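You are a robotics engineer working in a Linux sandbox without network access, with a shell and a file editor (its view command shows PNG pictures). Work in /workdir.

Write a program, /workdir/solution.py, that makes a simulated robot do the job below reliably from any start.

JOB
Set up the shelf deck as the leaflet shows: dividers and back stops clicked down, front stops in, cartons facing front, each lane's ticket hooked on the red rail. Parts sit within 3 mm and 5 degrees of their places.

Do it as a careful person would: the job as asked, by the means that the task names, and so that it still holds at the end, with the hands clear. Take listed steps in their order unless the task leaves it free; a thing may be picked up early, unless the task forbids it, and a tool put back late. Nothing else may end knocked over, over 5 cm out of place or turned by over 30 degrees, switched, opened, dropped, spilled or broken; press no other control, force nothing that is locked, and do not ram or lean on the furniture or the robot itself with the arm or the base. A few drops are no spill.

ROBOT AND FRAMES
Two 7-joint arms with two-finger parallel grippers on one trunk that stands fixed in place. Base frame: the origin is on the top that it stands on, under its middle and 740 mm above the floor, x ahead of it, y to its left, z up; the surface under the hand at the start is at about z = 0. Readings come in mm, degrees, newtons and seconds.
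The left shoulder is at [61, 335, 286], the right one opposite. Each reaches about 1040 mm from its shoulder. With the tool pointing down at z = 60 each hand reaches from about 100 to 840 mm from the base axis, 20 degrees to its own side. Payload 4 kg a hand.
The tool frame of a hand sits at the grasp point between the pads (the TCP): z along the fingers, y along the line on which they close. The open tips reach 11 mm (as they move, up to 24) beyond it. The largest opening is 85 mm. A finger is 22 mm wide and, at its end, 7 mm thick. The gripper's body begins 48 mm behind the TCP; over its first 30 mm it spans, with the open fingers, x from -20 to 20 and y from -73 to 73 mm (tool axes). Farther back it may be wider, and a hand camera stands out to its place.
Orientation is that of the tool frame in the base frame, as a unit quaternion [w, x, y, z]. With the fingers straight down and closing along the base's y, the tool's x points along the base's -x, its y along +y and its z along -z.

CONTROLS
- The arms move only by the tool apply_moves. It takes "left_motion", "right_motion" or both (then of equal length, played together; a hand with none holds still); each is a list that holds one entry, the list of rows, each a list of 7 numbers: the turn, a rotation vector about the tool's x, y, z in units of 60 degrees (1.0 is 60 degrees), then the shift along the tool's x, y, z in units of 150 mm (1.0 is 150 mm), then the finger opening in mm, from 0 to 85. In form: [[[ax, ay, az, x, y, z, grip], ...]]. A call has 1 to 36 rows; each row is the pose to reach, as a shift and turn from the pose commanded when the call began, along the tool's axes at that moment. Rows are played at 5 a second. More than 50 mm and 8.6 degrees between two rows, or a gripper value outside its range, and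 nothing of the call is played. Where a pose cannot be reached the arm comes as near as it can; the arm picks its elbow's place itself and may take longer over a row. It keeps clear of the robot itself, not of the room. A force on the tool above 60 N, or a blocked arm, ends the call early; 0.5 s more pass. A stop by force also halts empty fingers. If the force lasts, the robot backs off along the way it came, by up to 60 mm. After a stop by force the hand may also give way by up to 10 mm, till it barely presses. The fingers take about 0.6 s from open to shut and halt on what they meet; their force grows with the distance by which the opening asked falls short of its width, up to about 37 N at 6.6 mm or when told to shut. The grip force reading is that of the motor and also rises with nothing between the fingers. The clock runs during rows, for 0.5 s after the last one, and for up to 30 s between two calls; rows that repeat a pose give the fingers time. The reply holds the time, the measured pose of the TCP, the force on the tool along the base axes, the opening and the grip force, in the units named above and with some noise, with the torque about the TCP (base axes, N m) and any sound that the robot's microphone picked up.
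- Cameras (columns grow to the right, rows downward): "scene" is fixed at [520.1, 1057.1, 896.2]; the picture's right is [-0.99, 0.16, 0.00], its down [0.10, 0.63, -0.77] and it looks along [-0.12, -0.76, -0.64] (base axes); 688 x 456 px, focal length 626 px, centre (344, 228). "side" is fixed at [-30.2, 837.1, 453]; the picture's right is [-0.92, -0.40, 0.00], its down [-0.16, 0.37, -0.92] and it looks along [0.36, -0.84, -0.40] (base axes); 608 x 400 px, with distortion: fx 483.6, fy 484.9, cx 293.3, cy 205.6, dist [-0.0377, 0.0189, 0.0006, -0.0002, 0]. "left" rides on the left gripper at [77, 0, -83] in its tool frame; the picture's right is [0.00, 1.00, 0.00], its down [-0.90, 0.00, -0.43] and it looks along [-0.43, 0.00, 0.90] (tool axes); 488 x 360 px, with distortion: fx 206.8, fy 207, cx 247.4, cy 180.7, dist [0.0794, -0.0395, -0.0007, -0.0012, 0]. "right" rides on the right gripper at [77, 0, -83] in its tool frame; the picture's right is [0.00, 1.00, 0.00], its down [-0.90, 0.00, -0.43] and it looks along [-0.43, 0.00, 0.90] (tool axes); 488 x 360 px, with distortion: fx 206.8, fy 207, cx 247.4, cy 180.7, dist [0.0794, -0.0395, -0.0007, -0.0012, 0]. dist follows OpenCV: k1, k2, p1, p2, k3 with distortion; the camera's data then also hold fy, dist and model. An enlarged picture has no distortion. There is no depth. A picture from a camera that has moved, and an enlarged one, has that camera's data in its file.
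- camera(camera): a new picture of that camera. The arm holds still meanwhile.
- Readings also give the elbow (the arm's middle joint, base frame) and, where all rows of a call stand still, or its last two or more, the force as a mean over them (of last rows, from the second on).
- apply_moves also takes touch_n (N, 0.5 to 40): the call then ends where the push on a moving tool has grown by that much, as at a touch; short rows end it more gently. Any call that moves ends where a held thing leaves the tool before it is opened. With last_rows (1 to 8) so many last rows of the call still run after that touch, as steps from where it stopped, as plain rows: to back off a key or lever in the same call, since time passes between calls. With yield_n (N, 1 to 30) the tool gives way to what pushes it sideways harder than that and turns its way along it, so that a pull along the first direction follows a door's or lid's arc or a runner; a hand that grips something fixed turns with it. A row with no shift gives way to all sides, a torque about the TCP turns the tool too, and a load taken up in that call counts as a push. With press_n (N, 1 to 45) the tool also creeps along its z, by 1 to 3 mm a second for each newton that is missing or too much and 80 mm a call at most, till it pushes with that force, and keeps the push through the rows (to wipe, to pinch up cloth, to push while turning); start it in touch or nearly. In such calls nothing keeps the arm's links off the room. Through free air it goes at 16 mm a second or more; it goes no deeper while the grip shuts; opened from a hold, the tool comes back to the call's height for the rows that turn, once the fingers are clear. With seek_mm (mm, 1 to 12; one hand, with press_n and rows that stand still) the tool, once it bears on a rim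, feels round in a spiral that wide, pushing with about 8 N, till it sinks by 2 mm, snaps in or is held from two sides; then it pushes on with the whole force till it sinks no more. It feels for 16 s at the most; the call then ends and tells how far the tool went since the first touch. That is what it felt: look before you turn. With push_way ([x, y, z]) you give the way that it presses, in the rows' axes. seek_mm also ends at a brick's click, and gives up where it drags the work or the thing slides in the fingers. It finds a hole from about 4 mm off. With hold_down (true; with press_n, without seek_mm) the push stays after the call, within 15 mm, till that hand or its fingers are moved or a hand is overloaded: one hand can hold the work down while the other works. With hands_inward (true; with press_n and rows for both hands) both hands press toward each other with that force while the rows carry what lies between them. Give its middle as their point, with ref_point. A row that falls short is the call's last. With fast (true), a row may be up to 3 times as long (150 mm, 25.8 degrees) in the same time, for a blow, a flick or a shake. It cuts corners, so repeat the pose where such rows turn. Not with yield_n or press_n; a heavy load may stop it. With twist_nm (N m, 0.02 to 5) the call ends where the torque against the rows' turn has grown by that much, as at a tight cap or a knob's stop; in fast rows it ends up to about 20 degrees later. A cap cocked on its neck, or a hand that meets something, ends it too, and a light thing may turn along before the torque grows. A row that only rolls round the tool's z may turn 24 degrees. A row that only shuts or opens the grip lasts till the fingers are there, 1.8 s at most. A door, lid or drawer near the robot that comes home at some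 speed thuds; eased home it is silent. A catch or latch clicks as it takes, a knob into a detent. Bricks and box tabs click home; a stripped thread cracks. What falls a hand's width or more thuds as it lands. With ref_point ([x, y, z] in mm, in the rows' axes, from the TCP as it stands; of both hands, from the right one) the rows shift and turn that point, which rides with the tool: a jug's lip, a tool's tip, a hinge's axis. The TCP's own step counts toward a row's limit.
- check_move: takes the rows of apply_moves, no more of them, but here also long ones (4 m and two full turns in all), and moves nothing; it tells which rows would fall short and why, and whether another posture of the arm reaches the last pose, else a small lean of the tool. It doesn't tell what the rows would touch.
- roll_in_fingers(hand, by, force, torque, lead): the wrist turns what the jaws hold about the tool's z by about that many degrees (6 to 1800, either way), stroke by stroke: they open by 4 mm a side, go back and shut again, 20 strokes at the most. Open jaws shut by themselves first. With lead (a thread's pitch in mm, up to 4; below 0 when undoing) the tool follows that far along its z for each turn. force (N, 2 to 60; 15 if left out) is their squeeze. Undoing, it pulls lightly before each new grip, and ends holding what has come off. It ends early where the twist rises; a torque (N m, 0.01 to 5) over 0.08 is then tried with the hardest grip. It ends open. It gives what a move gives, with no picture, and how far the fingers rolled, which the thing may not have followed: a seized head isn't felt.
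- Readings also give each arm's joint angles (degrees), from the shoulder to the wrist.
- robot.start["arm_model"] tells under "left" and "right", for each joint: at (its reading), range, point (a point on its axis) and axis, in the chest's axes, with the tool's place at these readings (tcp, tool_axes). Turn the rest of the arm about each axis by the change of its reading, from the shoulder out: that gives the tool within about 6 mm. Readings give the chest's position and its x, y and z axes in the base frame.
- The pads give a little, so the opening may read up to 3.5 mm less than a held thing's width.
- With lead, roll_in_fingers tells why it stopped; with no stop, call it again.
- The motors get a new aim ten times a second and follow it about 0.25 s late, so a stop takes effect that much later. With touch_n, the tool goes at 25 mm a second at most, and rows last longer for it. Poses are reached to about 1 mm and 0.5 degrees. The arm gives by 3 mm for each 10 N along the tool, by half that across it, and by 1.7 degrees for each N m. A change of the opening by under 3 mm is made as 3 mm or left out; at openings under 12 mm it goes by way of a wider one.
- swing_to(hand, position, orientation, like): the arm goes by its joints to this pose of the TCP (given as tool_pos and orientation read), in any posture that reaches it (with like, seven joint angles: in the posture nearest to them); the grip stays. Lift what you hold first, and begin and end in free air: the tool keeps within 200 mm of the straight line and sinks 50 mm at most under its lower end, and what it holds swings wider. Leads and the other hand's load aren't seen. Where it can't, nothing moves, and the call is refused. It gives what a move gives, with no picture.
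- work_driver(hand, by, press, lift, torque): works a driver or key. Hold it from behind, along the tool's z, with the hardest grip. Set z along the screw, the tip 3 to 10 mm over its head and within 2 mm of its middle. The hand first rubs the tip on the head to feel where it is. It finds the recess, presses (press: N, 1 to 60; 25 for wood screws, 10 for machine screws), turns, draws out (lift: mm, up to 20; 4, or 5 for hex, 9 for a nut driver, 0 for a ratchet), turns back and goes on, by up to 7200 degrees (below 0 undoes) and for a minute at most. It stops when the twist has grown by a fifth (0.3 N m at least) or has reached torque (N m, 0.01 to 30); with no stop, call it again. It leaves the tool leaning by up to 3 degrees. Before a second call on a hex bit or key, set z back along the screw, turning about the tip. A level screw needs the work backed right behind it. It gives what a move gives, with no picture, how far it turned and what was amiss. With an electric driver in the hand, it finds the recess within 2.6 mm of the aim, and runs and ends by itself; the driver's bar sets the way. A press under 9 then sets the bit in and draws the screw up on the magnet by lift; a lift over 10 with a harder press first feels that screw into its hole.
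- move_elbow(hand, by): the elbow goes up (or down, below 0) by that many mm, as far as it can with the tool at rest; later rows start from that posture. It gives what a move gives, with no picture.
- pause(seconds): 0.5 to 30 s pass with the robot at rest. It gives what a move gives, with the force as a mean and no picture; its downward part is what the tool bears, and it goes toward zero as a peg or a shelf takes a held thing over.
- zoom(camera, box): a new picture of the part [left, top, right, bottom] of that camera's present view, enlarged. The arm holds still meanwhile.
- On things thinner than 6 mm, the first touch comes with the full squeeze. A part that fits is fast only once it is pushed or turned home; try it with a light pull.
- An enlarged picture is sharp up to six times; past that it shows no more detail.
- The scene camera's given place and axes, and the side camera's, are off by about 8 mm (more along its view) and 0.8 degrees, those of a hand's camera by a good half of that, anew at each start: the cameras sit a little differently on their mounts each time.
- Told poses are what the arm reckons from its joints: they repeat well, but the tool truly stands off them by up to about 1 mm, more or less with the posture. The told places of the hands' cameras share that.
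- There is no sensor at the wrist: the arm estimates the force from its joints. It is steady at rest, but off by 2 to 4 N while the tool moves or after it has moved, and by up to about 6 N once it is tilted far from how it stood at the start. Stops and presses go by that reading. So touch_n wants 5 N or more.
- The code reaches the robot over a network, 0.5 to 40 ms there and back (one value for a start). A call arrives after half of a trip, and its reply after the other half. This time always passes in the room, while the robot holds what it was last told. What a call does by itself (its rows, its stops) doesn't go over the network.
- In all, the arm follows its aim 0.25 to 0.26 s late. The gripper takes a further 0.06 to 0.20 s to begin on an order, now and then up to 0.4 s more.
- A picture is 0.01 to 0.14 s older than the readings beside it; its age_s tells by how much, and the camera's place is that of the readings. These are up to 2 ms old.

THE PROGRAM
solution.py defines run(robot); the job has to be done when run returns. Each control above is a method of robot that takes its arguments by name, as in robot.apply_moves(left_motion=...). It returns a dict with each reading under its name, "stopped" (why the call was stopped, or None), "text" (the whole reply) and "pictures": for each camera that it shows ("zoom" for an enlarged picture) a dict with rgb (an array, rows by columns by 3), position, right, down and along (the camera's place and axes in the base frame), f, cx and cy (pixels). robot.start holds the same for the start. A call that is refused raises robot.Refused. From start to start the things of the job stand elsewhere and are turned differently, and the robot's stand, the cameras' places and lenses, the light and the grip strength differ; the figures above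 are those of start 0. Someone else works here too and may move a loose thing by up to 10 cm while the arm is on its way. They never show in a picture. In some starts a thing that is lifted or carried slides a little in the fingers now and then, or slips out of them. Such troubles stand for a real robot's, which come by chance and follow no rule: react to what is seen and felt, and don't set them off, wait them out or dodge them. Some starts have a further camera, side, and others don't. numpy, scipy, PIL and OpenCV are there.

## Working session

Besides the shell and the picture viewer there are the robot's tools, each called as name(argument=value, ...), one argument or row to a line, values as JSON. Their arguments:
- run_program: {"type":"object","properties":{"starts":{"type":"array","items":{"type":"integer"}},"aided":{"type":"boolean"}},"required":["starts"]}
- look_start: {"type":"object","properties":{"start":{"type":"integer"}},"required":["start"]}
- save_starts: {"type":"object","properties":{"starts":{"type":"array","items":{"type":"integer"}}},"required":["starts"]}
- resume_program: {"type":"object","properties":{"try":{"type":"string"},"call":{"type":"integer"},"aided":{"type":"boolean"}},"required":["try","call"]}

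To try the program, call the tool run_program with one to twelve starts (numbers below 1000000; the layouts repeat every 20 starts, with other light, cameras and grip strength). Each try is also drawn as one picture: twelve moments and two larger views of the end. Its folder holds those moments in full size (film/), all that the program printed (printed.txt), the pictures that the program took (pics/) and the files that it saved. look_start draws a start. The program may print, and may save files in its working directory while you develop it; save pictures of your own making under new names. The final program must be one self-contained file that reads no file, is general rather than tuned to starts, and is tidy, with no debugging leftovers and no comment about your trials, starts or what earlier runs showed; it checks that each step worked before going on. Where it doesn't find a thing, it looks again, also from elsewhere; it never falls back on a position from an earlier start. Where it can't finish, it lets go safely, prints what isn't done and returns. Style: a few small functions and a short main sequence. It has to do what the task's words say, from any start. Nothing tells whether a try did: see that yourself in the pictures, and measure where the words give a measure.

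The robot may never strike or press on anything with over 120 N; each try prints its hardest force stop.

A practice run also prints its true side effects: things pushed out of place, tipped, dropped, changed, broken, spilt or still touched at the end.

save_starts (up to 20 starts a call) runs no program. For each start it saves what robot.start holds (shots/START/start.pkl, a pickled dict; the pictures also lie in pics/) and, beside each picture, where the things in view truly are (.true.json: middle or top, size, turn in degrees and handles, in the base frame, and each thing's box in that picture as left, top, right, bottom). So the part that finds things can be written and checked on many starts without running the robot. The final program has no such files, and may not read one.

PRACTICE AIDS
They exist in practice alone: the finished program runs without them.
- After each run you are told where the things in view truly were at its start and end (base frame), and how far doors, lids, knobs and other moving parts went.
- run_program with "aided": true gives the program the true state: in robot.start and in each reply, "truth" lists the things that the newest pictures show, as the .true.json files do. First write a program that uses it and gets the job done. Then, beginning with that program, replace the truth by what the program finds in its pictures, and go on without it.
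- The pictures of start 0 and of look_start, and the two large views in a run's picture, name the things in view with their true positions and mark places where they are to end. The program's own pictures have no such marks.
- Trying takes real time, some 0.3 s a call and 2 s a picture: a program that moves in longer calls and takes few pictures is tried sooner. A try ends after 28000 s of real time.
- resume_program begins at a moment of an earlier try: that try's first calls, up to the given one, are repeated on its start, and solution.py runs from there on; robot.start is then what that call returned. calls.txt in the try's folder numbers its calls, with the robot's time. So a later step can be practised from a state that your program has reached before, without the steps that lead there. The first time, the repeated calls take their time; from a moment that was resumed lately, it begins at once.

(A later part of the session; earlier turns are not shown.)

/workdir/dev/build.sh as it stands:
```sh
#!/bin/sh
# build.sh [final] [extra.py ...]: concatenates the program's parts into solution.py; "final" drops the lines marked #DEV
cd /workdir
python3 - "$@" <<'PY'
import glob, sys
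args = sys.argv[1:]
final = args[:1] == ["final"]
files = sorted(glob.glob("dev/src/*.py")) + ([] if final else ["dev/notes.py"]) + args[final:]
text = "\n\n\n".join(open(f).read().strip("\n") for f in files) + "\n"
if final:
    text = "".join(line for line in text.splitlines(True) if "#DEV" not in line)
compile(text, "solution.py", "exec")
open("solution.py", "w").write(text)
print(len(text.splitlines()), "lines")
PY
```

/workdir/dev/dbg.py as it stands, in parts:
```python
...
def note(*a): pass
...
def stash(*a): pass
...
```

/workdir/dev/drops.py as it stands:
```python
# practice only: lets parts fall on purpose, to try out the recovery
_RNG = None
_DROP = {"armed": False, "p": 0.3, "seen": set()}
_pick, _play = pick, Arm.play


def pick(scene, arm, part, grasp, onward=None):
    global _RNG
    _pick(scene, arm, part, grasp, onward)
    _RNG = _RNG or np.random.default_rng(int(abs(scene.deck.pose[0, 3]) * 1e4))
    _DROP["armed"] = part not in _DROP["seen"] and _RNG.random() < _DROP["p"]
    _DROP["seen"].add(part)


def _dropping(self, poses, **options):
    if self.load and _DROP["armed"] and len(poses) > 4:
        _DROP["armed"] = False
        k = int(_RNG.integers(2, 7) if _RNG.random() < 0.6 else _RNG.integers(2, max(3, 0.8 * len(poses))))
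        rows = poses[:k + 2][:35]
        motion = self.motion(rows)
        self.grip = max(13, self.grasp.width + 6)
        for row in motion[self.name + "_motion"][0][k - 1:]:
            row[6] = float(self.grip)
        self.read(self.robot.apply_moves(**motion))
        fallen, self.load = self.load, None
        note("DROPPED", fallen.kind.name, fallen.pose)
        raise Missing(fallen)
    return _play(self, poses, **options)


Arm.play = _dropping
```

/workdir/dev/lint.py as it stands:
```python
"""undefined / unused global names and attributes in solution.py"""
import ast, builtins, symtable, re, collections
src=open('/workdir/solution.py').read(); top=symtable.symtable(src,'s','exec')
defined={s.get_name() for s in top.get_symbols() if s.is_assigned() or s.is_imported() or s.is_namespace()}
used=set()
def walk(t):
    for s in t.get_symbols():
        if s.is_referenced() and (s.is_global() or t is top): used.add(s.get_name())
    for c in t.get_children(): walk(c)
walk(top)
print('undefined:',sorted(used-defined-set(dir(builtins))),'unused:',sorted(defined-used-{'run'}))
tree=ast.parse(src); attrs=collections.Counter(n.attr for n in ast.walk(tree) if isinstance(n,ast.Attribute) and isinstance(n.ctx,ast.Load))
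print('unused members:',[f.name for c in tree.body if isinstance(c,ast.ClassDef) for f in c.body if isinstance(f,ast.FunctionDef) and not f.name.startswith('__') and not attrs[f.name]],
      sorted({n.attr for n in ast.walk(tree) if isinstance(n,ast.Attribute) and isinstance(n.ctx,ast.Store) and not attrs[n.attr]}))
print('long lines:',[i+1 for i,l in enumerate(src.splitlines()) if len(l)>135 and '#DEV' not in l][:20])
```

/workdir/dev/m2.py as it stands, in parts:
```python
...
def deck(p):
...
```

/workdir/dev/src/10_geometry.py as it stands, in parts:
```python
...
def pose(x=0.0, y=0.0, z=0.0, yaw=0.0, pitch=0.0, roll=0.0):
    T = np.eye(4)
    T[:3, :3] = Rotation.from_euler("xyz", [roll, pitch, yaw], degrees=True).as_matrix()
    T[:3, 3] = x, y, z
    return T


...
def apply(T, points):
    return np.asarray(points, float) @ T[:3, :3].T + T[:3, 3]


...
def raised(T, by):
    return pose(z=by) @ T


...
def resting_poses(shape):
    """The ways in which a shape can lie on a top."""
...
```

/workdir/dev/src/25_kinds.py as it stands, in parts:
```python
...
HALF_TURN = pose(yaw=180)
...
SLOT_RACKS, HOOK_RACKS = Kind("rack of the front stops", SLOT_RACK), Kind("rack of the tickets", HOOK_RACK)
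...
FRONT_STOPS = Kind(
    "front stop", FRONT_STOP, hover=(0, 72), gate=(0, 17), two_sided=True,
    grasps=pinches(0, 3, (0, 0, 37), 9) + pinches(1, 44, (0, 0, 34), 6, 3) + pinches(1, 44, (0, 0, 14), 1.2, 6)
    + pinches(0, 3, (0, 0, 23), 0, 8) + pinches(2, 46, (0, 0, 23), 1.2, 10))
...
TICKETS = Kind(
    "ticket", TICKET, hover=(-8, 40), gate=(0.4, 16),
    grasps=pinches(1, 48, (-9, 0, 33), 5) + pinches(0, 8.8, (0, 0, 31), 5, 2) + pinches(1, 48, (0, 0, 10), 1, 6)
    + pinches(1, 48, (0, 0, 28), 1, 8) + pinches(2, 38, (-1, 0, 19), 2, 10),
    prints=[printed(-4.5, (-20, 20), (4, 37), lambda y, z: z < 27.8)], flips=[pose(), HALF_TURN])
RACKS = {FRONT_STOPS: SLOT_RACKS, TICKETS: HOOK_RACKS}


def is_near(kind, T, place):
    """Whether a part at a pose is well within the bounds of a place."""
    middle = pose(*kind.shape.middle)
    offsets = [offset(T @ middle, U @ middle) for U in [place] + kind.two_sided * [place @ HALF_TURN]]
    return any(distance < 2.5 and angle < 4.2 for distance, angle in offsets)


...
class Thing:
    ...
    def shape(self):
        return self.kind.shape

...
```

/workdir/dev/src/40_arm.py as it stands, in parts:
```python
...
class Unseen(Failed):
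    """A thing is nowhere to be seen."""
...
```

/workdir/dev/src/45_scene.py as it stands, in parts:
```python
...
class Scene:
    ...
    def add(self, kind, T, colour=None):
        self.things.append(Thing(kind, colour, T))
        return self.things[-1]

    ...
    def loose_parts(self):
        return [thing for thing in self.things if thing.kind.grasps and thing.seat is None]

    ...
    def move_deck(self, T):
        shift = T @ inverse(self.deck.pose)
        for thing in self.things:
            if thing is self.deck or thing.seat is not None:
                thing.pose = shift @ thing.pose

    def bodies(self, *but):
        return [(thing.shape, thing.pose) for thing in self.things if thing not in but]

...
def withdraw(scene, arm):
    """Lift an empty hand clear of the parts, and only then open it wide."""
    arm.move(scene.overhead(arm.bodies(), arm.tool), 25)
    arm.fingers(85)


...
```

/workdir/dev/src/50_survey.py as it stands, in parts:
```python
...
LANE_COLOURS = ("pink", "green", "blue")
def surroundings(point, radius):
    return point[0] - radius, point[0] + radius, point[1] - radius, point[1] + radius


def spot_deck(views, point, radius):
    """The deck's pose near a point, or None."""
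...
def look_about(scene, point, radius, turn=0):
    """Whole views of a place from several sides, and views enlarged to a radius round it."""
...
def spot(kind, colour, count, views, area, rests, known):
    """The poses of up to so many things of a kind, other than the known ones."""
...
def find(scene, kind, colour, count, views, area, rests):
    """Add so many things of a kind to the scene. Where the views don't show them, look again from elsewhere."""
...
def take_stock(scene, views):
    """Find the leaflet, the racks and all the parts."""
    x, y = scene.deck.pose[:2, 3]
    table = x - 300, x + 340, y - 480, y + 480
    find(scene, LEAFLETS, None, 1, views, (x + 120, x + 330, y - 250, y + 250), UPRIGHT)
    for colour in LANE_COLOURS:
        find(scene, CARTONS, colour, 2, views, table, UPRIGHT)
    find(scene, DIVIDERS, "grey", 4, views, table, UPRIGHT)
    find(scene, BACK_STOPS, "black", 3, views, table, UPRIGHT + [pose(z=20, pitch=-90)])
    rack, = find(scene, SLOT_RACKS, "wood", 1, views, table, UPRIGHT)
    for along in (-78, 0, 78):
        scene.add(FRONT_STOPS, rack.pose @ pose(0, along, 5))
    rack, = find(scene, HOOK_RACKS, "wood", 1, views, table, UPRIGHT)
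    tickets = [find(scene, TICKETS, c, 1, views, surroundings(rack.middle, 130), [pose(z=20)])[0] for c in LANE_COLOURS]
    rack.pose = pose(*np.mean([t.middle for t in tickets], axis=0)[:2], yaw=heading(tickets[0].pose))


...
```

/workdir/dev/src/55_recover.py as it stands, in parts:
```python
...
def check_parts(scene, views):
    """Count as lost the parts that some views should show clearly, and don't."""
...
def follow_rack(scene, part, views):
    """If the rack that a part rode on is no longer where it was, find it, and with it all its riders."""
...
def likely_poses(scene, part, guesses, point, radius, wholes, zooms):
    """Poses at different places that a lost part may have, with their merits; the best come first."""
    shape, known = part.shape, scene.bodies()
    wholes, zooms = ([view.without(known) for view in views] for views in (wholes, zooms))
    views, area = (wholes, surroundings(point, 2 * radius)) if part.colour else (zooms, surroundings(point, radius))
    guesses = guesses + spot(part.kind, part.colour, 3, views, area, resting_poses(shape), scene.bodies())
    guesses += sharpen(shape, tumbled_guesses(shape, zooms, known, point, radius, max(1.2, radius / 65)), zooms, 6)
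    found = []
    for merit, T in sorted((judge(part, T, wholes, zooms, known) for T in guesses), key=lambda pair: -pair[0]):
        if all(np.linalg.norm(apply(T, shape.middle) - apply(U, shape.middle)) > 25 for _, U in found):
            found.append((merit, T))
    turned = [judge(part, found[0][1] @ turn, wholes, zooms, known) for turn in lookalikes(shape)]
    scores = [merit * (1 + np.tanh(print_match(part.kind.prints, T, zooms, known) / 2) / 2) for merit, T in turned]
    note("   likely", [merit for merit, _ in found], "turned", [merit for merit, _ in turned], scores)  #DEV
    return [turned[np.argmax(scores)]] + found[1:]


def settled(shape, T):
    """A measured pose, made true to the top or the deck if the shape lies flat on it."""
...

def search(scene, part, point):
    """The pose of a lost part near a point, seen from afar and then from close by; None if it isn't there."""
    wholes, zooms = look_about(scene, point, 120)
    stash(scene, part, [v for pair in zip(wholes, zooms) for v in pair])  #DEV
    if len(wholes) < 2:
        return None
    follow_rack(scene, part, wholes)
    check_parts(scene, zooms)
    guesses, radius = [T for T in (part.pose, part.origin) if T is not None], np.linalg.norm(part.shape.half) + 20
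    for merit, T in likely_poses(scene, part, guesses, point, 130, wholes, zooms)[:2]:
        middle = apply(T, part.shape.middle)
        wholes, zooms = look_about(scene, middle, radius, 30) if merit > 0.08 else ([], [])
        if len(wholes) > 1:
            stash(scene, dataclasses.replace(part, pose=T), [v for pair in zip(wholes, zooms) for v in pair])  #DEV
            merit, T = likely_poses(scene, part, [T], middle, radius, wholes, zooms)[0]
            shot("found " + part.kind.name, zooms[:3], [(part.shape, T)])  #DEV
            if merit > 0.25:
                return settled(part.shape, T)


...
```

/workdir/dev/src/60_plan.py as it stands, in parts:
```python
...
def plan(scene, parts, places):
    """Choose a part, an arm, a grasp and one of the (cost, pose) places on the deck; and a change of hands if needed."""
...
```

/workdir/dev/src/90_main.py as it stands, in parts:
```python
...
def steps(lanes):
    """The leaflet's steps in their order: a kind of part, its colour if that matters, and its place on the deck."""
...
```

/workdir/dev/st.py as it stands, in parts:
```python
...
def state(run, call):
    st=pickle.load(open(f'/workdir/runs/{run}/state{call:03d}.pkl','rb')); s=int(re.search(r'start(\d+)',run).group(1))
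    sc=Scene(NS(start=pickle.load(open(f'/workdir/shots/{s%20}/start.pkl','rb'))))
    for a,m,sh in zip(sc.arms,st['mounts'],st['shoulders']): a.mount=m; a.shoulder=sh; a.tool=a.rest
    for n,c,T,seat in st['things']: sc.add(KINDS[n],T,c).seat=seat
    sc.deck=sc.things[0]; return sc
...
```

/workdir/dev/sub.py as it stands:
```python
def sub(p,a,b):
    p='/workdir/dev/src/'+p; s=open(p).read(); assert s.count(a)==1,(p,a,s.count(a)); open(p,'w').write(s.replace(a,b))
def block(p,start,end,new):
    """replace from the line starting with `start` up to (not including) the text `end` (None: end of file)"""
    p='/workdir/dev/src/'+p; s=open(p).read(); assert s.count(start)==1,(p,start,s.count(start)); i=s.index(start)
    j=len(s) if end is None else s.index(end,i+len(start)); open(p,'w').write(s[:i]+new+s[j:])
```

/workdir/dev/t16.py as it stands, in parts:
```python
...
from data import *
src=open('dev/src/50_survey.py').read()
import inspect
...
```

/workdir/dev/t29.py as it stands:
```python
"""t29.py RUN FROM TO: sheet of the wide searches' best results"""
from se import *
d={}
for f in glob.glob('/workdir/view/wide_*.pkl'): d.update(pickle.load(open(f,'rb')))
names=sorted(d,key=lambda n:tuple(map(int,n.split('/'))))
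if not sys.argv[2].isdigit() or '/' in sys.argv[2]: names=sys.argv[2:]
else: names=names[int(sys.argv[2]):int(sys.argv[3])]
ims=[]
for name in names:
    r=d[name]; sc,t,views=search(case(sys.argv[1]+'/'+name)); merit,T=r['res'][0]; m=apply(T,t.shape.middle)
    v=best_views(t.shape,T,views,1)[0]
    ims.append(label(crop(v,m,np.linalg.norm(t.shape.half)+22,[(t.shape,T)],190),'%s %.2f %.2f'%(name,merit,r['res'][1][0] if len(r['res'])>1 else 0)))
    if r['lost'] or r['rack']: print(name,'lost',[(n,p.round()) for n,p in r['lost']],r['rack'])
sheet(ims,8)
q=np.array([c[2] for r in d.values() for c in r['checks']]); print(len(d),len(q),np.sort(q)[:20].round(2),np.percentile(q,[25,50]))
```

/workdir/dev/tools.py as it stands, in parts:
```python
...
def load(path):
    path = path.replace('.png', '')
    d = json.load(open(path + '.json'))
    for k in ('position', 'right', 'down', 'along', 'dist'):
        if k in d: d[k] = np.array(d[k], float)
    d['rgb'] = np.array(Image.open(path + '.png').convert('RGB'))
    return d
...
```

View /workdir/view/a.png

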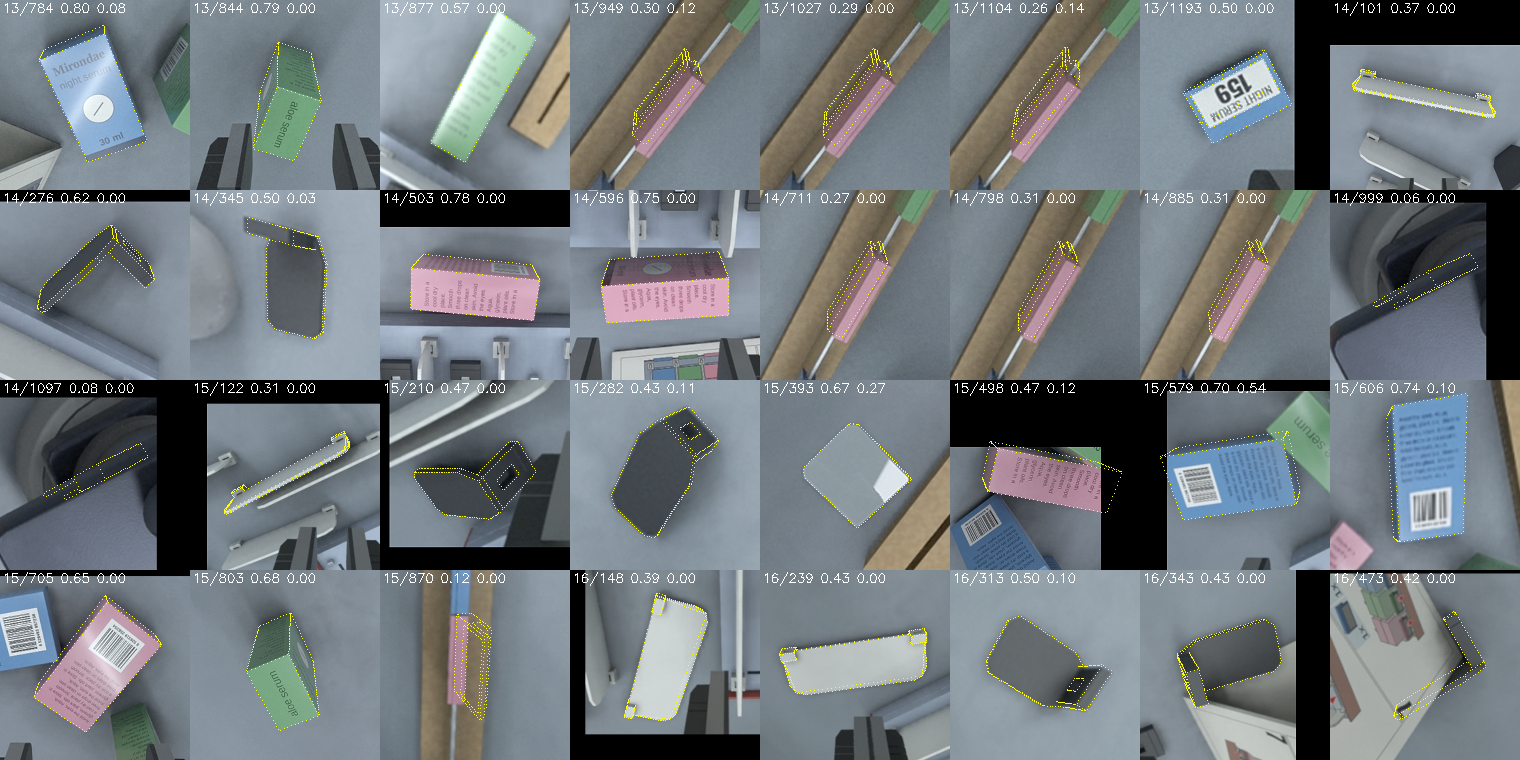

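```bash
cd /workdir; tail -n 12 /tmp/p0 | cut -c1-200; grep -n "front stop" /tmp/p0 /tmp/p1 | cut -c1-220;  python3 dev/t29.py 017 96 128
```

```text
  File "/workdir/dev/t13.py", line 24, in <module>
    sc=scene_of(s); print('==',s)
  File "/workdir/dev/t13.py", line 17, in scene_of
    D,w,z=survey(s); sc.deck=sc.add(DECKS,D[0]); take_stock(sc,w['left'][:6]+w['right'])
          ~~~~~~^^^
  File "/workdir/dev/data.py", line 17, in survey
    D=[t4.calib(arms[n],zooms[n][:4],pose(x[0],x[1])) for n in arms]
       ~~~~~~~~^^^^^^^^^^^^^^^^^^^^^^^^^^^^^^^^^^^^^^
  File "/workdir/dev/t4.py", line 19, in calib
    x=x+solve(lambda d: errors(x+d),sigma,spread)
        ~~~~~^^^^^^^^^^^^^^^^^^^^^^^^^^^^^^^^^^^^
TypeError: solve() missing 1 required positional argument: 'spread'
/tmp/p0:9:front stop None [304 -169 5.0 -166 0.0 0.0] right total 1.8 w 3 pick [304 -169 57 104 -0.0 0.0] put [291 134 74 -90 0.0 -0.0]  crowd 0.0 1.1 0.3s
/tmp/p0:10:front stop None [343 -320 5.0 -166 0.0 0.0] right total 1.5 w 3 pick [343 -320 57 104 -0.0 0.0] put [291 70 74 -90 0.0 -0.0]  crowd 0.0 1.1 0.3s
/tmp/p0:11:front stop None [323 -245 5.0 -166 0.0 0.0] right total 1.6 w 3 pick [323 -245 57 104 -0.0 0.0] put [291 5.7 74 -90 0.0 -0.0]  crowd 0.0 1.1 0.2s
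/tmp/p1:9:front stop None [315 -137 5.0 -170 0.0 0.0] left total 1.5 w 3 pick [315 -137 57 100 -0.0 0.0] put [292 134 74 90 0.0 -0.0]  crowd 0.0 1.1 0.3s
/tmp/p1:10:front stop None [329 -214 5.0 -170 0.0 0.0] right total 1.5 w 3 pick [329 -214 57 100 -0.0 0.0] put [292 70 74 -90 -0.0 0.0]  crowd 0.0 1.1 0.3s
/tmp/p1:11:front stop None [342 -291 5.0 -170 0.0 0.0] right total 23 w 3 pick [342 -288 57 -80 -10.0 0.0] put [292 9.0 74 -90 -10 0.0]  crowd 19 2.5 0.5s
123 192 [0.06 0.13 0.16 0.16 0.2  0.23 0.25 0.26 0.27 0.27 0.27 0.3  0.31 0.33 0.33 0.34 0.34 0.38 0.4  0.4 ] [0.68 0.79]
```

View /workdir/view/a.png

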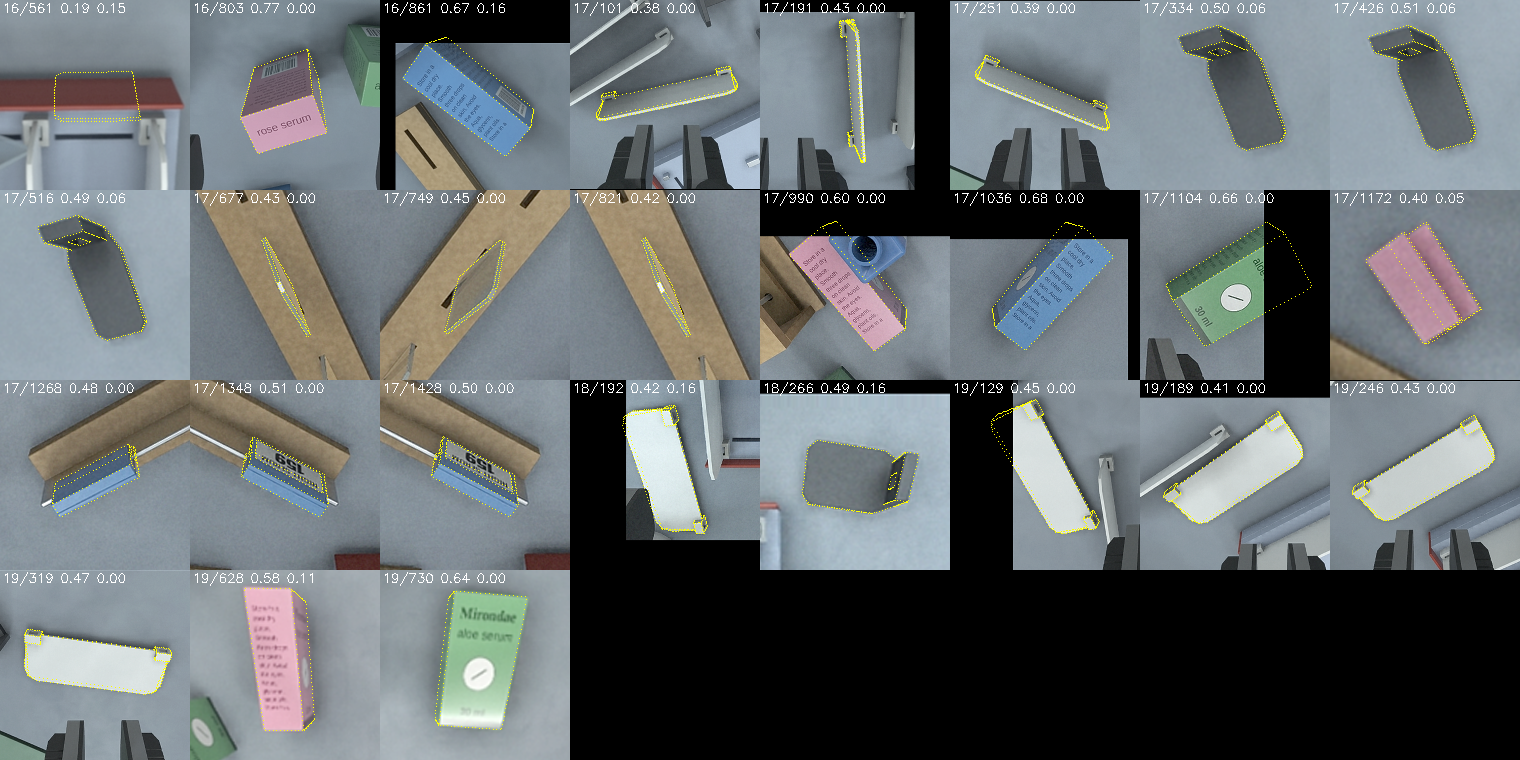

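```bash
cd /workdir/dev; cat > /tmp/e6.py <<'EOF'
import sys; sys.path.insert(0,'/workdir/dev')
from sub import *
block('55_recover.py','def search(scene',None,'''def sightings(scene, part, point):
    """Poses that a lost part may have near a point, seen from afar and then from close by, with their merits."""
    wholes, zooms = look_about(scene, point, 120)
    stash(scene, part, [v for pair in zip(wholes, zooms) for v in pair])  #DEV
    if len(wholes) > 1:
        follow_rack(scene, part, wholes)
        check_parts(scene, zooms)
        for merit, T in likely_poses(scene, part, [part.pose, part.origin], point, 130, wholes, zooms)[:3]:
            middle, radius = apply(T, part.shape.middle), np.linalg.norm(part.shape.half) + 20
            wholes, zooms = look_about(scene, middle, radius, 30) if merit > 0.1 else ([], [])
            if len(wholes) > 1:
                stash(scene, dataclasses.replace(part, pose=T), [v for pair in zip(wholes, zooms) for v in pair])  #DEV
                yield likely_poses(scene, part, [T], middle, radius, wholes, zooms)[0]


def search_points(scene, thing):
    """Where a thing was, and then places all round that."""
    ring = [apply(pose(*thing.middle[:2], 20, azimuth), [190, 0, 0]) for azimuth in range(0, 360, 60)]
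    return [np.r_[thing.middle[:2], 20]] + sorted(ring, key=lambda point: abs(point[0] - scene.deck.pose[0, 3]))


def find_part_again(scene, part):
    best, T = 0.2, None
    for merit, U in (seen for point in search_points(scene, part) for seen in sightings(scene, part, point)):
        note("  sighting", merit, U)  #DEV
        if merit > best:
            best, T = merit, settled(part.shape, U)
        if best > 0.33:
            break
    if T is None:
        raise Unseen(f"a {part.kind.name} is not in sight")
    note("FOUND AGAIN", part.kind.name, T, best)  #DEV
    if part.seat is not None and not is_near(part.kind, T, scene.deck.pose @ part.seat):
        part.seat = None
    part.pose, part.proof = T, np.eye(len(part.kind.flips) or 1)[0]
    scene.things.append(part)


def find_again(scene, thing):
    """Find a thing that was moved or has fallen."""
    for arm in scene.arms:
        if not arm.load and arm.grip < 85:
            withdraw(scene, arm)
    if thing is not scene.deck:
        return find_part_again(scene, thing)
    for point in search_points(scene, thing):
        if (T := spot_deck(look_about(scene, point, 150)[0], point, 130)) is not None:
            return scene.move_deck(T)
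    raise Unseen("the deck is not in sight")
''')
sub('55_recover.py','''    guesses = guesses + spot(part.kind, part.colour, 3, views, area, resting_poses(shape), scene.bodies())
''','''    rests = resting_poses(shape) + (part.kind in RACKS) * [pose(z=RIDING_HEIGHTS[part.kind])]
    guesses = guesses + spot(part.kind, part.colour, 3, views, area, rests, scene.bodies())
''')
sub('25_kinds.py','''RACKS = {FRONT_STOPS: SLOT_RACKS, TICKETS: HOOK_RACKS}
''','''RACKS = {FRONT_STOPS: SLOT_RACKS, TICKETS: HOOK_RACKS}
RIDING_HEIGHTS = {FRONT_STOPS: 5.0, TICKETS: 20.0}
''')
sub('50_survey.py','''pose(0, along, 5))''','''pose(0, along, RIDING_HEIGHTS[FRONT_STOPS]))''')
sub('50_survey.py','''    tickets = [find(scene, TICKETS, c, 1, views, surroundings(rack.middle, 130), [pose(z=20)])[0] for c in LANE_COLOURS]
''','''    hooked = [pose(z=RIDING_HEIGHTS[TICKETS])]
    tickets = [find(scene, TICKETS, c, 1, views, surroundings(rack.middle, 130), hooked)[0] for c in LANE_COLOURS]
''')
sub('45_scene.py','Thing(kind, colour, T))','Thing(kind, colour, T, origin=T))')
EOF
python3 /tmp/e6.py; cd ..; cat > dev/t30.py <<'EOF'
"""plans all steps offline from the first saved state of each layout"""
from st import *
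import dbg
log=[]; dbg.note=lambda *a: log.append(a)
for s in map(int,sys.argv[1:]):
    fs=[f for r in ('017','016','015','014') for f in sorted(glob.glob(f'/workdir/runs/{r}_start{s}/state*.pkl'),key=lambda f:int(re.findall(r'\d+',f)[-1]))]
    if not fs: print(s,'none'); continue
    sc=state(fs[0].split('/')[-2],int(re.findall(r'\d+',fs[0])[-1])); out=[]; t0=time.time()
    for kind,colour,place in steps(pickle.load(open(fs[0],'rb'))['lanes']):
        parts=[t for t in sc.loose_parts() if t.kind is kind and colour in (None,t.colour)]
        goals=[(0,place)]+kind.two_sided*[(0,place@HALF_TURN)]+kind.soft*[(6,raised(place,14))]
        try: part=plan(sc,parts,goals).part; a=log[-1]; out.append('%s%.0f%s'%(a[4][0].upper(),a[6],'H'*('HANDOVER' in a)))
        except Failed as e: out.append('BLOCK'); part=parts[0]
        part.pose=sc.deck.pose@place; part.seat=place
    print(s,' '.join(out),'%.0fs'%(time.time()-t0),flush=True)
EOF
(python3 dev/t30.py 0 1 2 3 4 5 6 7 8 9 > /tmp/p0 2>&1 & python3 dev/t30.py 10 11 12 13 14 15 16 17 18 19 > /tmp/p1 2>&1; wait); cat /tmp/p0 /tmp/p1
```

```text
Traceback (most recent call last):
  File "/workdir/dev/t30.py", line 12, in <module>
    try: part=plan(sc,parts,goals).part; a=log[-1]; out.append('%s%.0f%s'%(a[4][0].upper(),a[6],'H'*('HANDOVER' in a)))
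                                                                                                     ^^^^^^^^^^^^^^^
ValueError: The truth value of an array with more than one element is ambiguous. Use a.any() or a.all()
Traceback (most recent call last):
  File "/workdir/dev/t30.py", line 12, in <module>
    try: part=plan(sc,parts,goals).part; a=log[-1]; out.append('%s%.0f%s'%(a[4][0].upper(),a[6],'H'*('HANDOVER' in a)))
                                                                                                     ^^^^^^^^^^^^^^^
ValueError: The truth value of an array with more than one element is ambiguous. Use a.any() or a.all()
```

```bash
cd /workdir; sed -i "s/('HANDOVER' in a)/bool(a[-4])/" dev/t30.py; (python3 dev/t30.py 0 1 2 3 4 5 6 7 8 9 > /tmp/p0 2>&1 & python3 dev/t30.py 10 11 12 13 14 15 16 17 18 19 > /tmp/p1 2>&1; wait); cat /tmp/p0 /tmp/p1
```

```text
0 L0 L1 L1 L1 L0 L0 L20H R2 R2 R2 R0 R0 R1 R3 R1 R12 L6 L5 L11 5s
1 L0 L0 L1 L1 L0 L0 L0 L2 L2 R2 L1 L0 L1 R8 L1 R14 R7 R5 L6 4s
2 L0 L0 L0 L1 L0 L0 L0 L2 R2 R2 R0 R0 R1 R6 R1 R12 L5 L4 L6 4s
3 L0 L1 L1 R2 L0 L0 L1 L2 L2 L5 R0 R0 R1 R3 R3 R12 L6 L5 L7 4s
4 L0 L0 L1 L1 L0 L0 L20H L2 R2 R12 R1 R0 R1 R3 R1 R12 L6 L5 L10 5s
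5 L0 L1 L1 L2 L0 L0 L1 R2 R3 BLOCK R1 R0 R1 R6 L1 R12 L5 L4 L6 5s
6 L0 L0 L1 L0 L0 L0 L0 L2 R5 BLOCK L0 L0 L1 L3 L1 R14 R7 R5 L6 4s
7 L0 L0 L0 L0 L0 L0 L0 L2 L1 L2 L0 L0 L1 L5 L1 R13 R6 R5 L5 5s
8 L0 L0 L0 R2 L0 L0 L20H L2 R2 R5 R0 R0 R1 R5 R1 R16 L6 L5 L7 5s
9 L0 L0 L1 L1 L0 L0 L0 L1 R2 R4 R0 R0 L1 R1 R1 R14 L5 L5 L6 4s
10 L0 L0 L1 L1 L0 L0 L20H L2 R1 R23 R0 L0 R1 R3 R1 R13 L6 L5 L9 5s
11 L1 L1 L2 L2 L0 L0 L20H R2 L2 L3 R1 R0 L1 R3 R1 R15 R17 L5 L8 4s
12 L0 L0 L0 L0 L0 L0 L1 R2 R2 L3 R0 R0 L1 R4 R1 R12 L6 L5 L29 4s
13 L0 L0 L0 L2 L0 L0 L0 L2 R2 R4 R0 R0 R1 R4 R1 R12 L6 L5 L8 4s
14 L0 L0 L1 L1 L0 L0 L0 R3 L3 L5 L0 L0 L1 L3 L1 R13 R8 R5 R16 4s
15 L0 L0 L1 L3 L0 L0 L0 L2 L2 L7 L1 L0 L1 L3 L1 R13 R6 R5 L5 4s
16 L0 L1 L1 L1 L0 L0 L0 L1 R2 R3 R2 R0 R1 R4 R1 R12 L6 L5 L7 4s
17 L0 L0 L0 L0 L0 L0 L0 L2 L3 L6 R0 R0 R1 R5 R1 R14 L5 L5 L7 4s
18 L1 L1 L1 R2 L0 L0 L0 R3 L2 L3 L1 R0 L1 R6 R10 R13 R6 R5 L5 5s
19 L0 L0 L1 L3 L0 L0 L1 L1 R2 R3 R0 R0 L1 R2 R1 R12 L6 L5 L10 4s
```

```bash
cd /workdir; sh dev/build.sh dev/drops.py; python3 dev/lint.py
```

```text
1915 lines
undefined: [] unused: []
unused members: [] ['lanes']
long lines: [545, 586, 852, 1089, 1458, 1831, 1833, 1872, 1873, 1879, 1880]
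```

run_program(
  starts=[20,23,24,25,26,30,32,33,34,37,38,39],
)

```text
start 20: the program crashed; ended at 212 s after 164 calls; force stops 0; side effects: none; picture: runs/020_start20/film.png
truly, at the start (base frame, mm): front stop middle [304.0, -169.0, 28.0], turned -76.0 degrees; serum carton middle [538.0, -181.0, 50.0], turned -91.0 degrees; serum carton middle [613.0, -150.0, 50.0], turned -68.0 degrees; price ticket middle [199.0, -210.0, 39.0], turned -103.0 degrees; front stop middle [323.0, -244.0, 28.0], turned -76.0 degrees; serum carton middle [431.0, -123.0, 50.0], turned -97.0 degrees; serum carton middle [561.0, -275.0, 50.0], turned -96.0 degrees; price ticket middle [181.0, -286.0, 39.0], turned -103.0 degrees; front stop middle [343.0, -320.0, 28.0], turned -76.0 degrees; serum carton middle [415.0, -251.0, 50.0], turned -73.0 degrees; serum carton middle [498.0, -48.0, 50.0], turned -72.0 degrees; price ticket middle [217.0, -134.0, 39.0], turned -103.0 degrees; lane divider middle [229.0, 238.0, 29.0], turned -106.0 degrees; lane divider middle [223.0, 304.0, 29.0], turned -94.0 degrees; lane divider middle [310.0, 345.0, 29.0], turned -90.0 degrees; lane divider middle [267.0, 406.0, 29.0], turned -107.0 degrees
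truly, at the end (base frame, mm): front stop middle [304.0, -169.0, 28.0], turned -76.0 degrees; serum carton middle [538.0, -181.0, 50.0], turned -91.0 degrees; serum carton middle [613.0, -150.0, 50.0], turned -68.0 degrees; price ticket middle [199.0, -210.0, 39.0], turned -103.0 degrees; front stop middle [323.0, -244.0, 28.0], turned -76.0 degrees; serum carton middle [431.0, -123.0, 50.0], turned -97.0 degrees; serum carton middle [561.0, -275.0, 50.0], turned -96.0 degrees; price ticket middle [181.0, -286.0, 39.0], turned -103.0 degrees; front stop middle [343.0, -320.0, 28.0], turned -76.0 degrees; serum carton middle [415.0, -251.0, 50.0], turned -73.0 degrees; serum carton middle [498.0, -48.0, 50.0], turned -72.0 degrees; price ticket middle [217.0, -134.0, 39.0], turned -103.0 degrees; lane divider middle [229.0, 238.0, 29.0], turned -106.0 degrees; lane divider middle [223.0, 304.0, 29.0], turned -94.0 degrees; lane divider middle [353.0, 166.0, 63.0], turned -90.0 degrees; lane divider middle [285.0, 467.0, 5.0], turned 81.0 degrees
ct at 0x7f16dc55d010>, <<run_path>.Grasp object at 0x7f16dc55d0d0>, <<run_path>.Grasp object at 0x7f16dc55d190>, <<run_path>.Grasp object at 0x7f16dc55d250>, <<run_path>.Grasp object at 0x7f16dc55d310>, <<run_path>.Grasp object at 0x7f16dc55d3d0>, <<run_path>.Grasp object at 0x7f16dc55d490>, <<run_path>.Grasp object at 0x7f16dc55d550>, <<run_path>.Grasp object at 0x7f16dc55d610>, <<run_path>.Grasp object at 0x7f16dc55d6d0>, <<run_path>.Grasp object at 0x7f16dc55d790>, <<run_path>.Grasp object at 0x7f16dc55d850>, <<run_path>.Grasp object at 0x7f16dc55d910>, <<run_path>.Grasp object at 0x7f16dc55d9d0>, <<run_path>.Grasp object at 0x7f16dc55da90>, <<run_path>.Grasp object at 0x7f16dc55db50>, <<run_path>.Grasp object at 0x7f16dc55dc10>,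 <<run_path>.Grasp object at 0x7f16dc55dcd0>, <<run_path>.Grasp object at 0x7f16dc55dd90>, <<run_path>.Grasp object at 0x7f16dc55de50>, <<run_path>.Grasp object at 0x7f16dc55df10>, <<run_path>.Grasp object at 0x7f16dc55dfd0>, <<run_path>.Grasp object at 0x7f16dc55e090>, <<run_path>.Grasp object at 0x7f16dc55e150>, <<run_path>.Grasp object at 0x7f16dc55e210>, <<run_path>.Grasp object at 0x7f16dc55e2d0>, <<run_path>.Grasp object at 0x7f16dc55e390>, <<run_path>.Grasp object at 0x7f16dc55e450>, <<run_path>.Grasp object at 0x7f16dc55e510>, <<run_path>.Grasp object at 0x7f16dc55e5d0>, <<run_path>.Grasp object at 0x7f16dc55e690>, <<run_path>.Grasp object at 0x7f16dc55e750>, <<run_path>.Grasp object at 0x7f16dc55e810>, <<run_path>.Grasp object at 0x7f16dc55e8d0>, <<run_path>.Grasp object at 0x7f16dc55e990>, <<run_path>.Grasp object at 0x7f16dc55ea50>, <<run_path>.Grasp object at 0x7f16dc55eb10>, <<run_path>.Grasp object at 0x7f16dc55ebd0>, <<run_path>.Grasp object at 0x7f16dc55ec90>, <<run_path>.Grasp object at 0x7f16dc55ed50>, <<run_path>.Grasp object at 0x7f16dc55ee10>, <<run_path>.Grasp object at 0x7f16dc55eed0>, <<run_path>.Grasp object at 0x7f16dc55ef90>, <<run_path>.Grasp object at 0x7f16dc55f050>, <<run_path>.Grasp object at 0x7f16dc55f110>, <<run_path>.Grasp object at 0x7f16dc55f1d0>, <<run_path>.Grasp object at 0x7f16dc55f290>, <<run_path>.Grasp object at 0x7f16dc55f350>, <<run_path>.Grasp object at 0x7f16dc55f410>, <<run_path>.Grasp object at 0x7f16dc55f4d0>, <<run_path>.Grasp object at 0x7f16dc55f590>, <<run_path>.Grasp object at 0x7f16dc55f650>, <<run_path>.Grasp object at 0x7f16dc55f710>, <<run_path>.Grasp object at 0x7f16dc55f7d0>], hover=(0, 28), gate=(0, 12), clicks=True, soft=False, prints=(), flips=(), two_sided=True)

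start 23: the program crashed; ended at 262 s after 194 calls; force stops 0; side effects: none; picture: runs/020_start23/film.png
truly, at the start (base frame, mm): front stop middle [229.0, -130.0, 28.0], turned -105.0 degrees; serum carton middle [362.0, -313.0, 50.0], turned -59.0 degrees; serum carton middle [552.0, -134.0, 50.0], turned -99.0 degrees; price ticket middle [104.0, -125.0, 39.0], turned -84.0 degrees; front stop middle [208.0, -205.0, 28.0], turned -105.0 degrees; serum carton middle [315.0, -116.0, 50.0], turned -102.0 degrees; serum carton middle [530.0, -266.0, 50.0], turned -129.0 degrees; price ticket middle [113.0, -202.0, 39.0], turned -84.0 degrees; front stop middle [187.0, -280.0, 28.0], turned -105.0 degrees; serum carton middle [320.0, -196.0, 50.0], turned -121.0 degrees; serum carton middle [394.0, -123.0, 50.0], turned -116.0 degrees; price ticket middle [96.0, -47.0, 39.0], turned -84.0 degrees; lane divider middle [254.0, 213.0, 29.0], turned -91.0 degrees; lane divider middle [174.0, 258.0, 29.0], turned -93.0 degrees; lane divider middle [247.0, 323.0, 29.0], turned -81.0 degrees; lane divider middle [252.0, 403.0, 29.0], turned -98.0 degrees
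truly, at the end (base frame, mm): front stop middle [229.0, -130.0, 28.0], turned -105.0 degrees; serum carton middle [362.0, -313.0, 50.0], turned -59.0 degrees; serum carton middle [552.0, -134.0, 50.0], turned -99.0 degrees; price ticket middle [104.0, -125.0, 39.0], turned -84.0 degrees; front stop middle [208.0, -205.0, 28.0], turned -105.0 degrees; serum carton middle [315.0, -116.0, 50.0], turned -102.0 degrees; serum carton middle [530.0, -266.0, 50.0], turned -129.0 degrees; price ticket middle [113.0, -202.0, 39.0], turned -84.0 degrees; front stop middle [187.0, -280.0, 28.0], turned -105.0 degrees; serum carton middle [320.0, -196.0, 50.0], turned -121.0 degrees; serum carton middle [394.0, -123.0, 50.0], turned -116.0 degrees; price ticket middle [96.0, -47.0, 39.0], turned -84.0 degrees; lane divider middle [303.0, 166.0, 63.0], turned -90.0 degrees; lane divider middle [174.0, 258.0, 29.0], turned -93.0 degrees; lane divider middle [255.0, 319.0, 29.0], turned -78.0 degrees; lane divider middle [303.0, 102.0, 63.0], turned -90.0 degrees
ct at 0x7f1e3581d010>, <<run_path>.Grasp object at 0x7f1e3581d0d0>, <<run_path>.Grasp object at 0x7f1e3581d190>, <<run_path>.Grasp object at 0x7f1e3581d250>, <<run_path>.Grasp object at 0x7f1e3581d310>, <<run_path>.Grasp object at 0x7f1e3581d3d0>, <<run_path>.Grasp object at 0x7f1e3581d490>, <<run_path>.Grasp object at 0x7f1e3581d550>, <<run_path>.Grasp object at 0x7f1e3581d610>, <<run_path>.Grasp object at 0x7f1e3581d6d0>, <<run_path>.Grasp object at 0x7f1e3581d790>, <<run_path>.Grasp object at 0x7f1e3581d850>, <<run_path>.Grasp object at 0x7f1e3581d910>, <<run_path>.Grasp object at 0x7f1e3581d9d0>, <<run_path>.Grasp object at 0x7f1e3581da90>, <<run_path>.Grasp object at 0x7f1e3581db50>, <<run_path>.Grasp object at 0x7f1e3581dc10>,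 <<run_path>.Grasp object at 0x7f1e3581dcd0>, <<run_path>.Grasp object at 0x7f1e3581dd90>, <<run_path>.Grasp object at 0x7f1e3581de50>, <<run_path>.Grasp object at 0x7f1e3581df10>, <<run_path>.Grasp object at 0x7f1e3581dfd0>, <<run_path>.Grasp object at 0x7f1e3581e090>, <<run_path>.Grasp object at 0x7f1e3581e150>, <<run_path>.Grasp object at 0x7f1e3581e210>, <<run_path>.Grasp object at 0x7f1e3581e2d0>, <<run_path>.Grasp object at 0x7f1e3581e390>, <<run_path>.Grasp object at 0x7f1e3581e450>, <<run_path>.Grasp object at 0x7f1e3581e510>, <<run_path>.Grasp object at 0x7f1e3581e5d0>, <<run_path>.Grasp object at 0x7f1e3581e690>, <<run_path>.Grasp object at 0x7f1e3581e750>, <<run_path>.Grasp object at 0x7f1e3581e810>, <<run_path>.Grasp object at 0x7f1e3581e8d0>, <<run_path>.Grasp object at 0x7f1e3581e990>, <<run_path>.Grasp object at 0x7f1e3581ea50>, <<run_path>.Grasp object at 0x7f1e3581eb10>, <<run_path>.Grasp object at 0x7f1e3581ebd0>, <<run_path>.Grasp object at 0x7f1e3581ec90>, <<run_path>.Grasp object at 0x7f1e3581ed50>, <<run_path>.Grasp object at 0x7f1e3581ee10>, <<run_path>.Grasp object at 0x7f1e3581eed0>, <<run_path>.Grasp object at 0x7f1e3581ef90>, <<run_path>.Grasp object at 0x7f1e3581f050>, <<run_path>.Grasp object at 0x7f1e3581f110>, <<run_path>.Grasp object at 0x7f1e3581f1d0>, <<run_path>.Grasp object at 0x7f1e3581f290>, <<run_path>.Grasp object at 0x7f1e3581f350>, <<run_path>.Grasp object at 0x7f1e3581f410>, <<run_path>.Grasp object at 0x7f1e3581f4d0>, <<run_path>.Grasp object at 0x7f1e3581f590>, <<run_path>.Grasp object at 0x7f1e3581f650>, <<run_path>.Grasp object at 0x7f1e3581f710>, <<run_path>.Grasp object at 0x7f1e3581f7d0>], hover=(0, 28), gate=(0, 12), clicks=True, soft=False, prints=(), flips=(), two_sided=True)

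start 24: the program crashed; ended at 179 s after 134 calls; force stops 0; side effects: none; picture: runs/020_start24/film.png
truly, at the start (base frame, mm): front stop middle [318.0, -139.0, 28.0], turned -80.0 degrees; serum carton middle [413.0, -283.0, 50.0], turned -83.0 degrees; serum carton middle [552.0, -223.0, 50.0], turned -112.0 degrees; price ticket middle [197.0, -196.0, 39.0], turned -104.0 degrees; front stop middle [331.0, -216.0, 28.0], turned -80.0 degrees; serum carton middle [422.0, -121.0, 50.0], turned -90.0 degrees; serum carton middle [470.0, -252.0, 50.0], turned -92.0 degrees; price ticket middle [178.0, -271.0, 39.0], turned -104.0 degrees; front stop middle [345.0, -293.0, 28.0], turned -80.0 degrees; serum carton middle [410.0, -205.0, 50.0], turned -86.0 degrees; serum carton middle [486.0, -80.0, 50.0], turned -93.0 degrees; price ticket middle [216.0, -120.0, 39.0], turned -104.0 degrees; lane divider middle [271.0, 239.0, 29.0], turned -96.0 degrees; lane divider middle [250.0, 293.0, 29.0], turned -96.0 degrees; lane divider middle [316.0, 348.0, 29.0], turned -96.0 degrees; lane divider middle [290.0, 443.0, 29.0], turned -75.0 degrees
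truly, at the end (base frame, mm): front stop middle [318.0, -139.0, 28.0], turned -80.0 degrees; serum carton middle [413.0, -283.0, 50.0], turned -83.0 degrees; serum carton middle [552.0, -223.0, 50.0], turned -112.0 degrees; price ticket middle [197.0, -196.0, 39.0], turned -104.0 degrees; front stop middle [331.0, -216.0, 28.0], turned -80.0 degrees; serum carton middle [422.0, -121.0, 50.0], turned -90.0 degrees; serum carton middle [470.0, -252.0, 50.0], turned -92.0 degrees; price ticket middle [178.0, -271.0, 39.0], turned -104.0 degrees; front stop middle [345.0, -293.0, 28.0], turned -80.0 degrees; serum carton middle [410.0, -205.0, 50.0], turned -86.0 degrees; serum carton middle [486.0, -80.0, 50.0], turned -93.0 degrees; price ticket middle [216.0, -120.0, 39.0], turned -104.0 degrees; lane divider middle [271.0, 239.0, 29.0], turned -96.0 degrees; lane divider middle [250.0, 293.0, 29.0], turned -96.0 degrees; lane divider middle [324.0, 357.0, 5.0], turned 87.0 degrees; lane divider middle [290.0, 443.0, 29.0], turned -75.0 degrees
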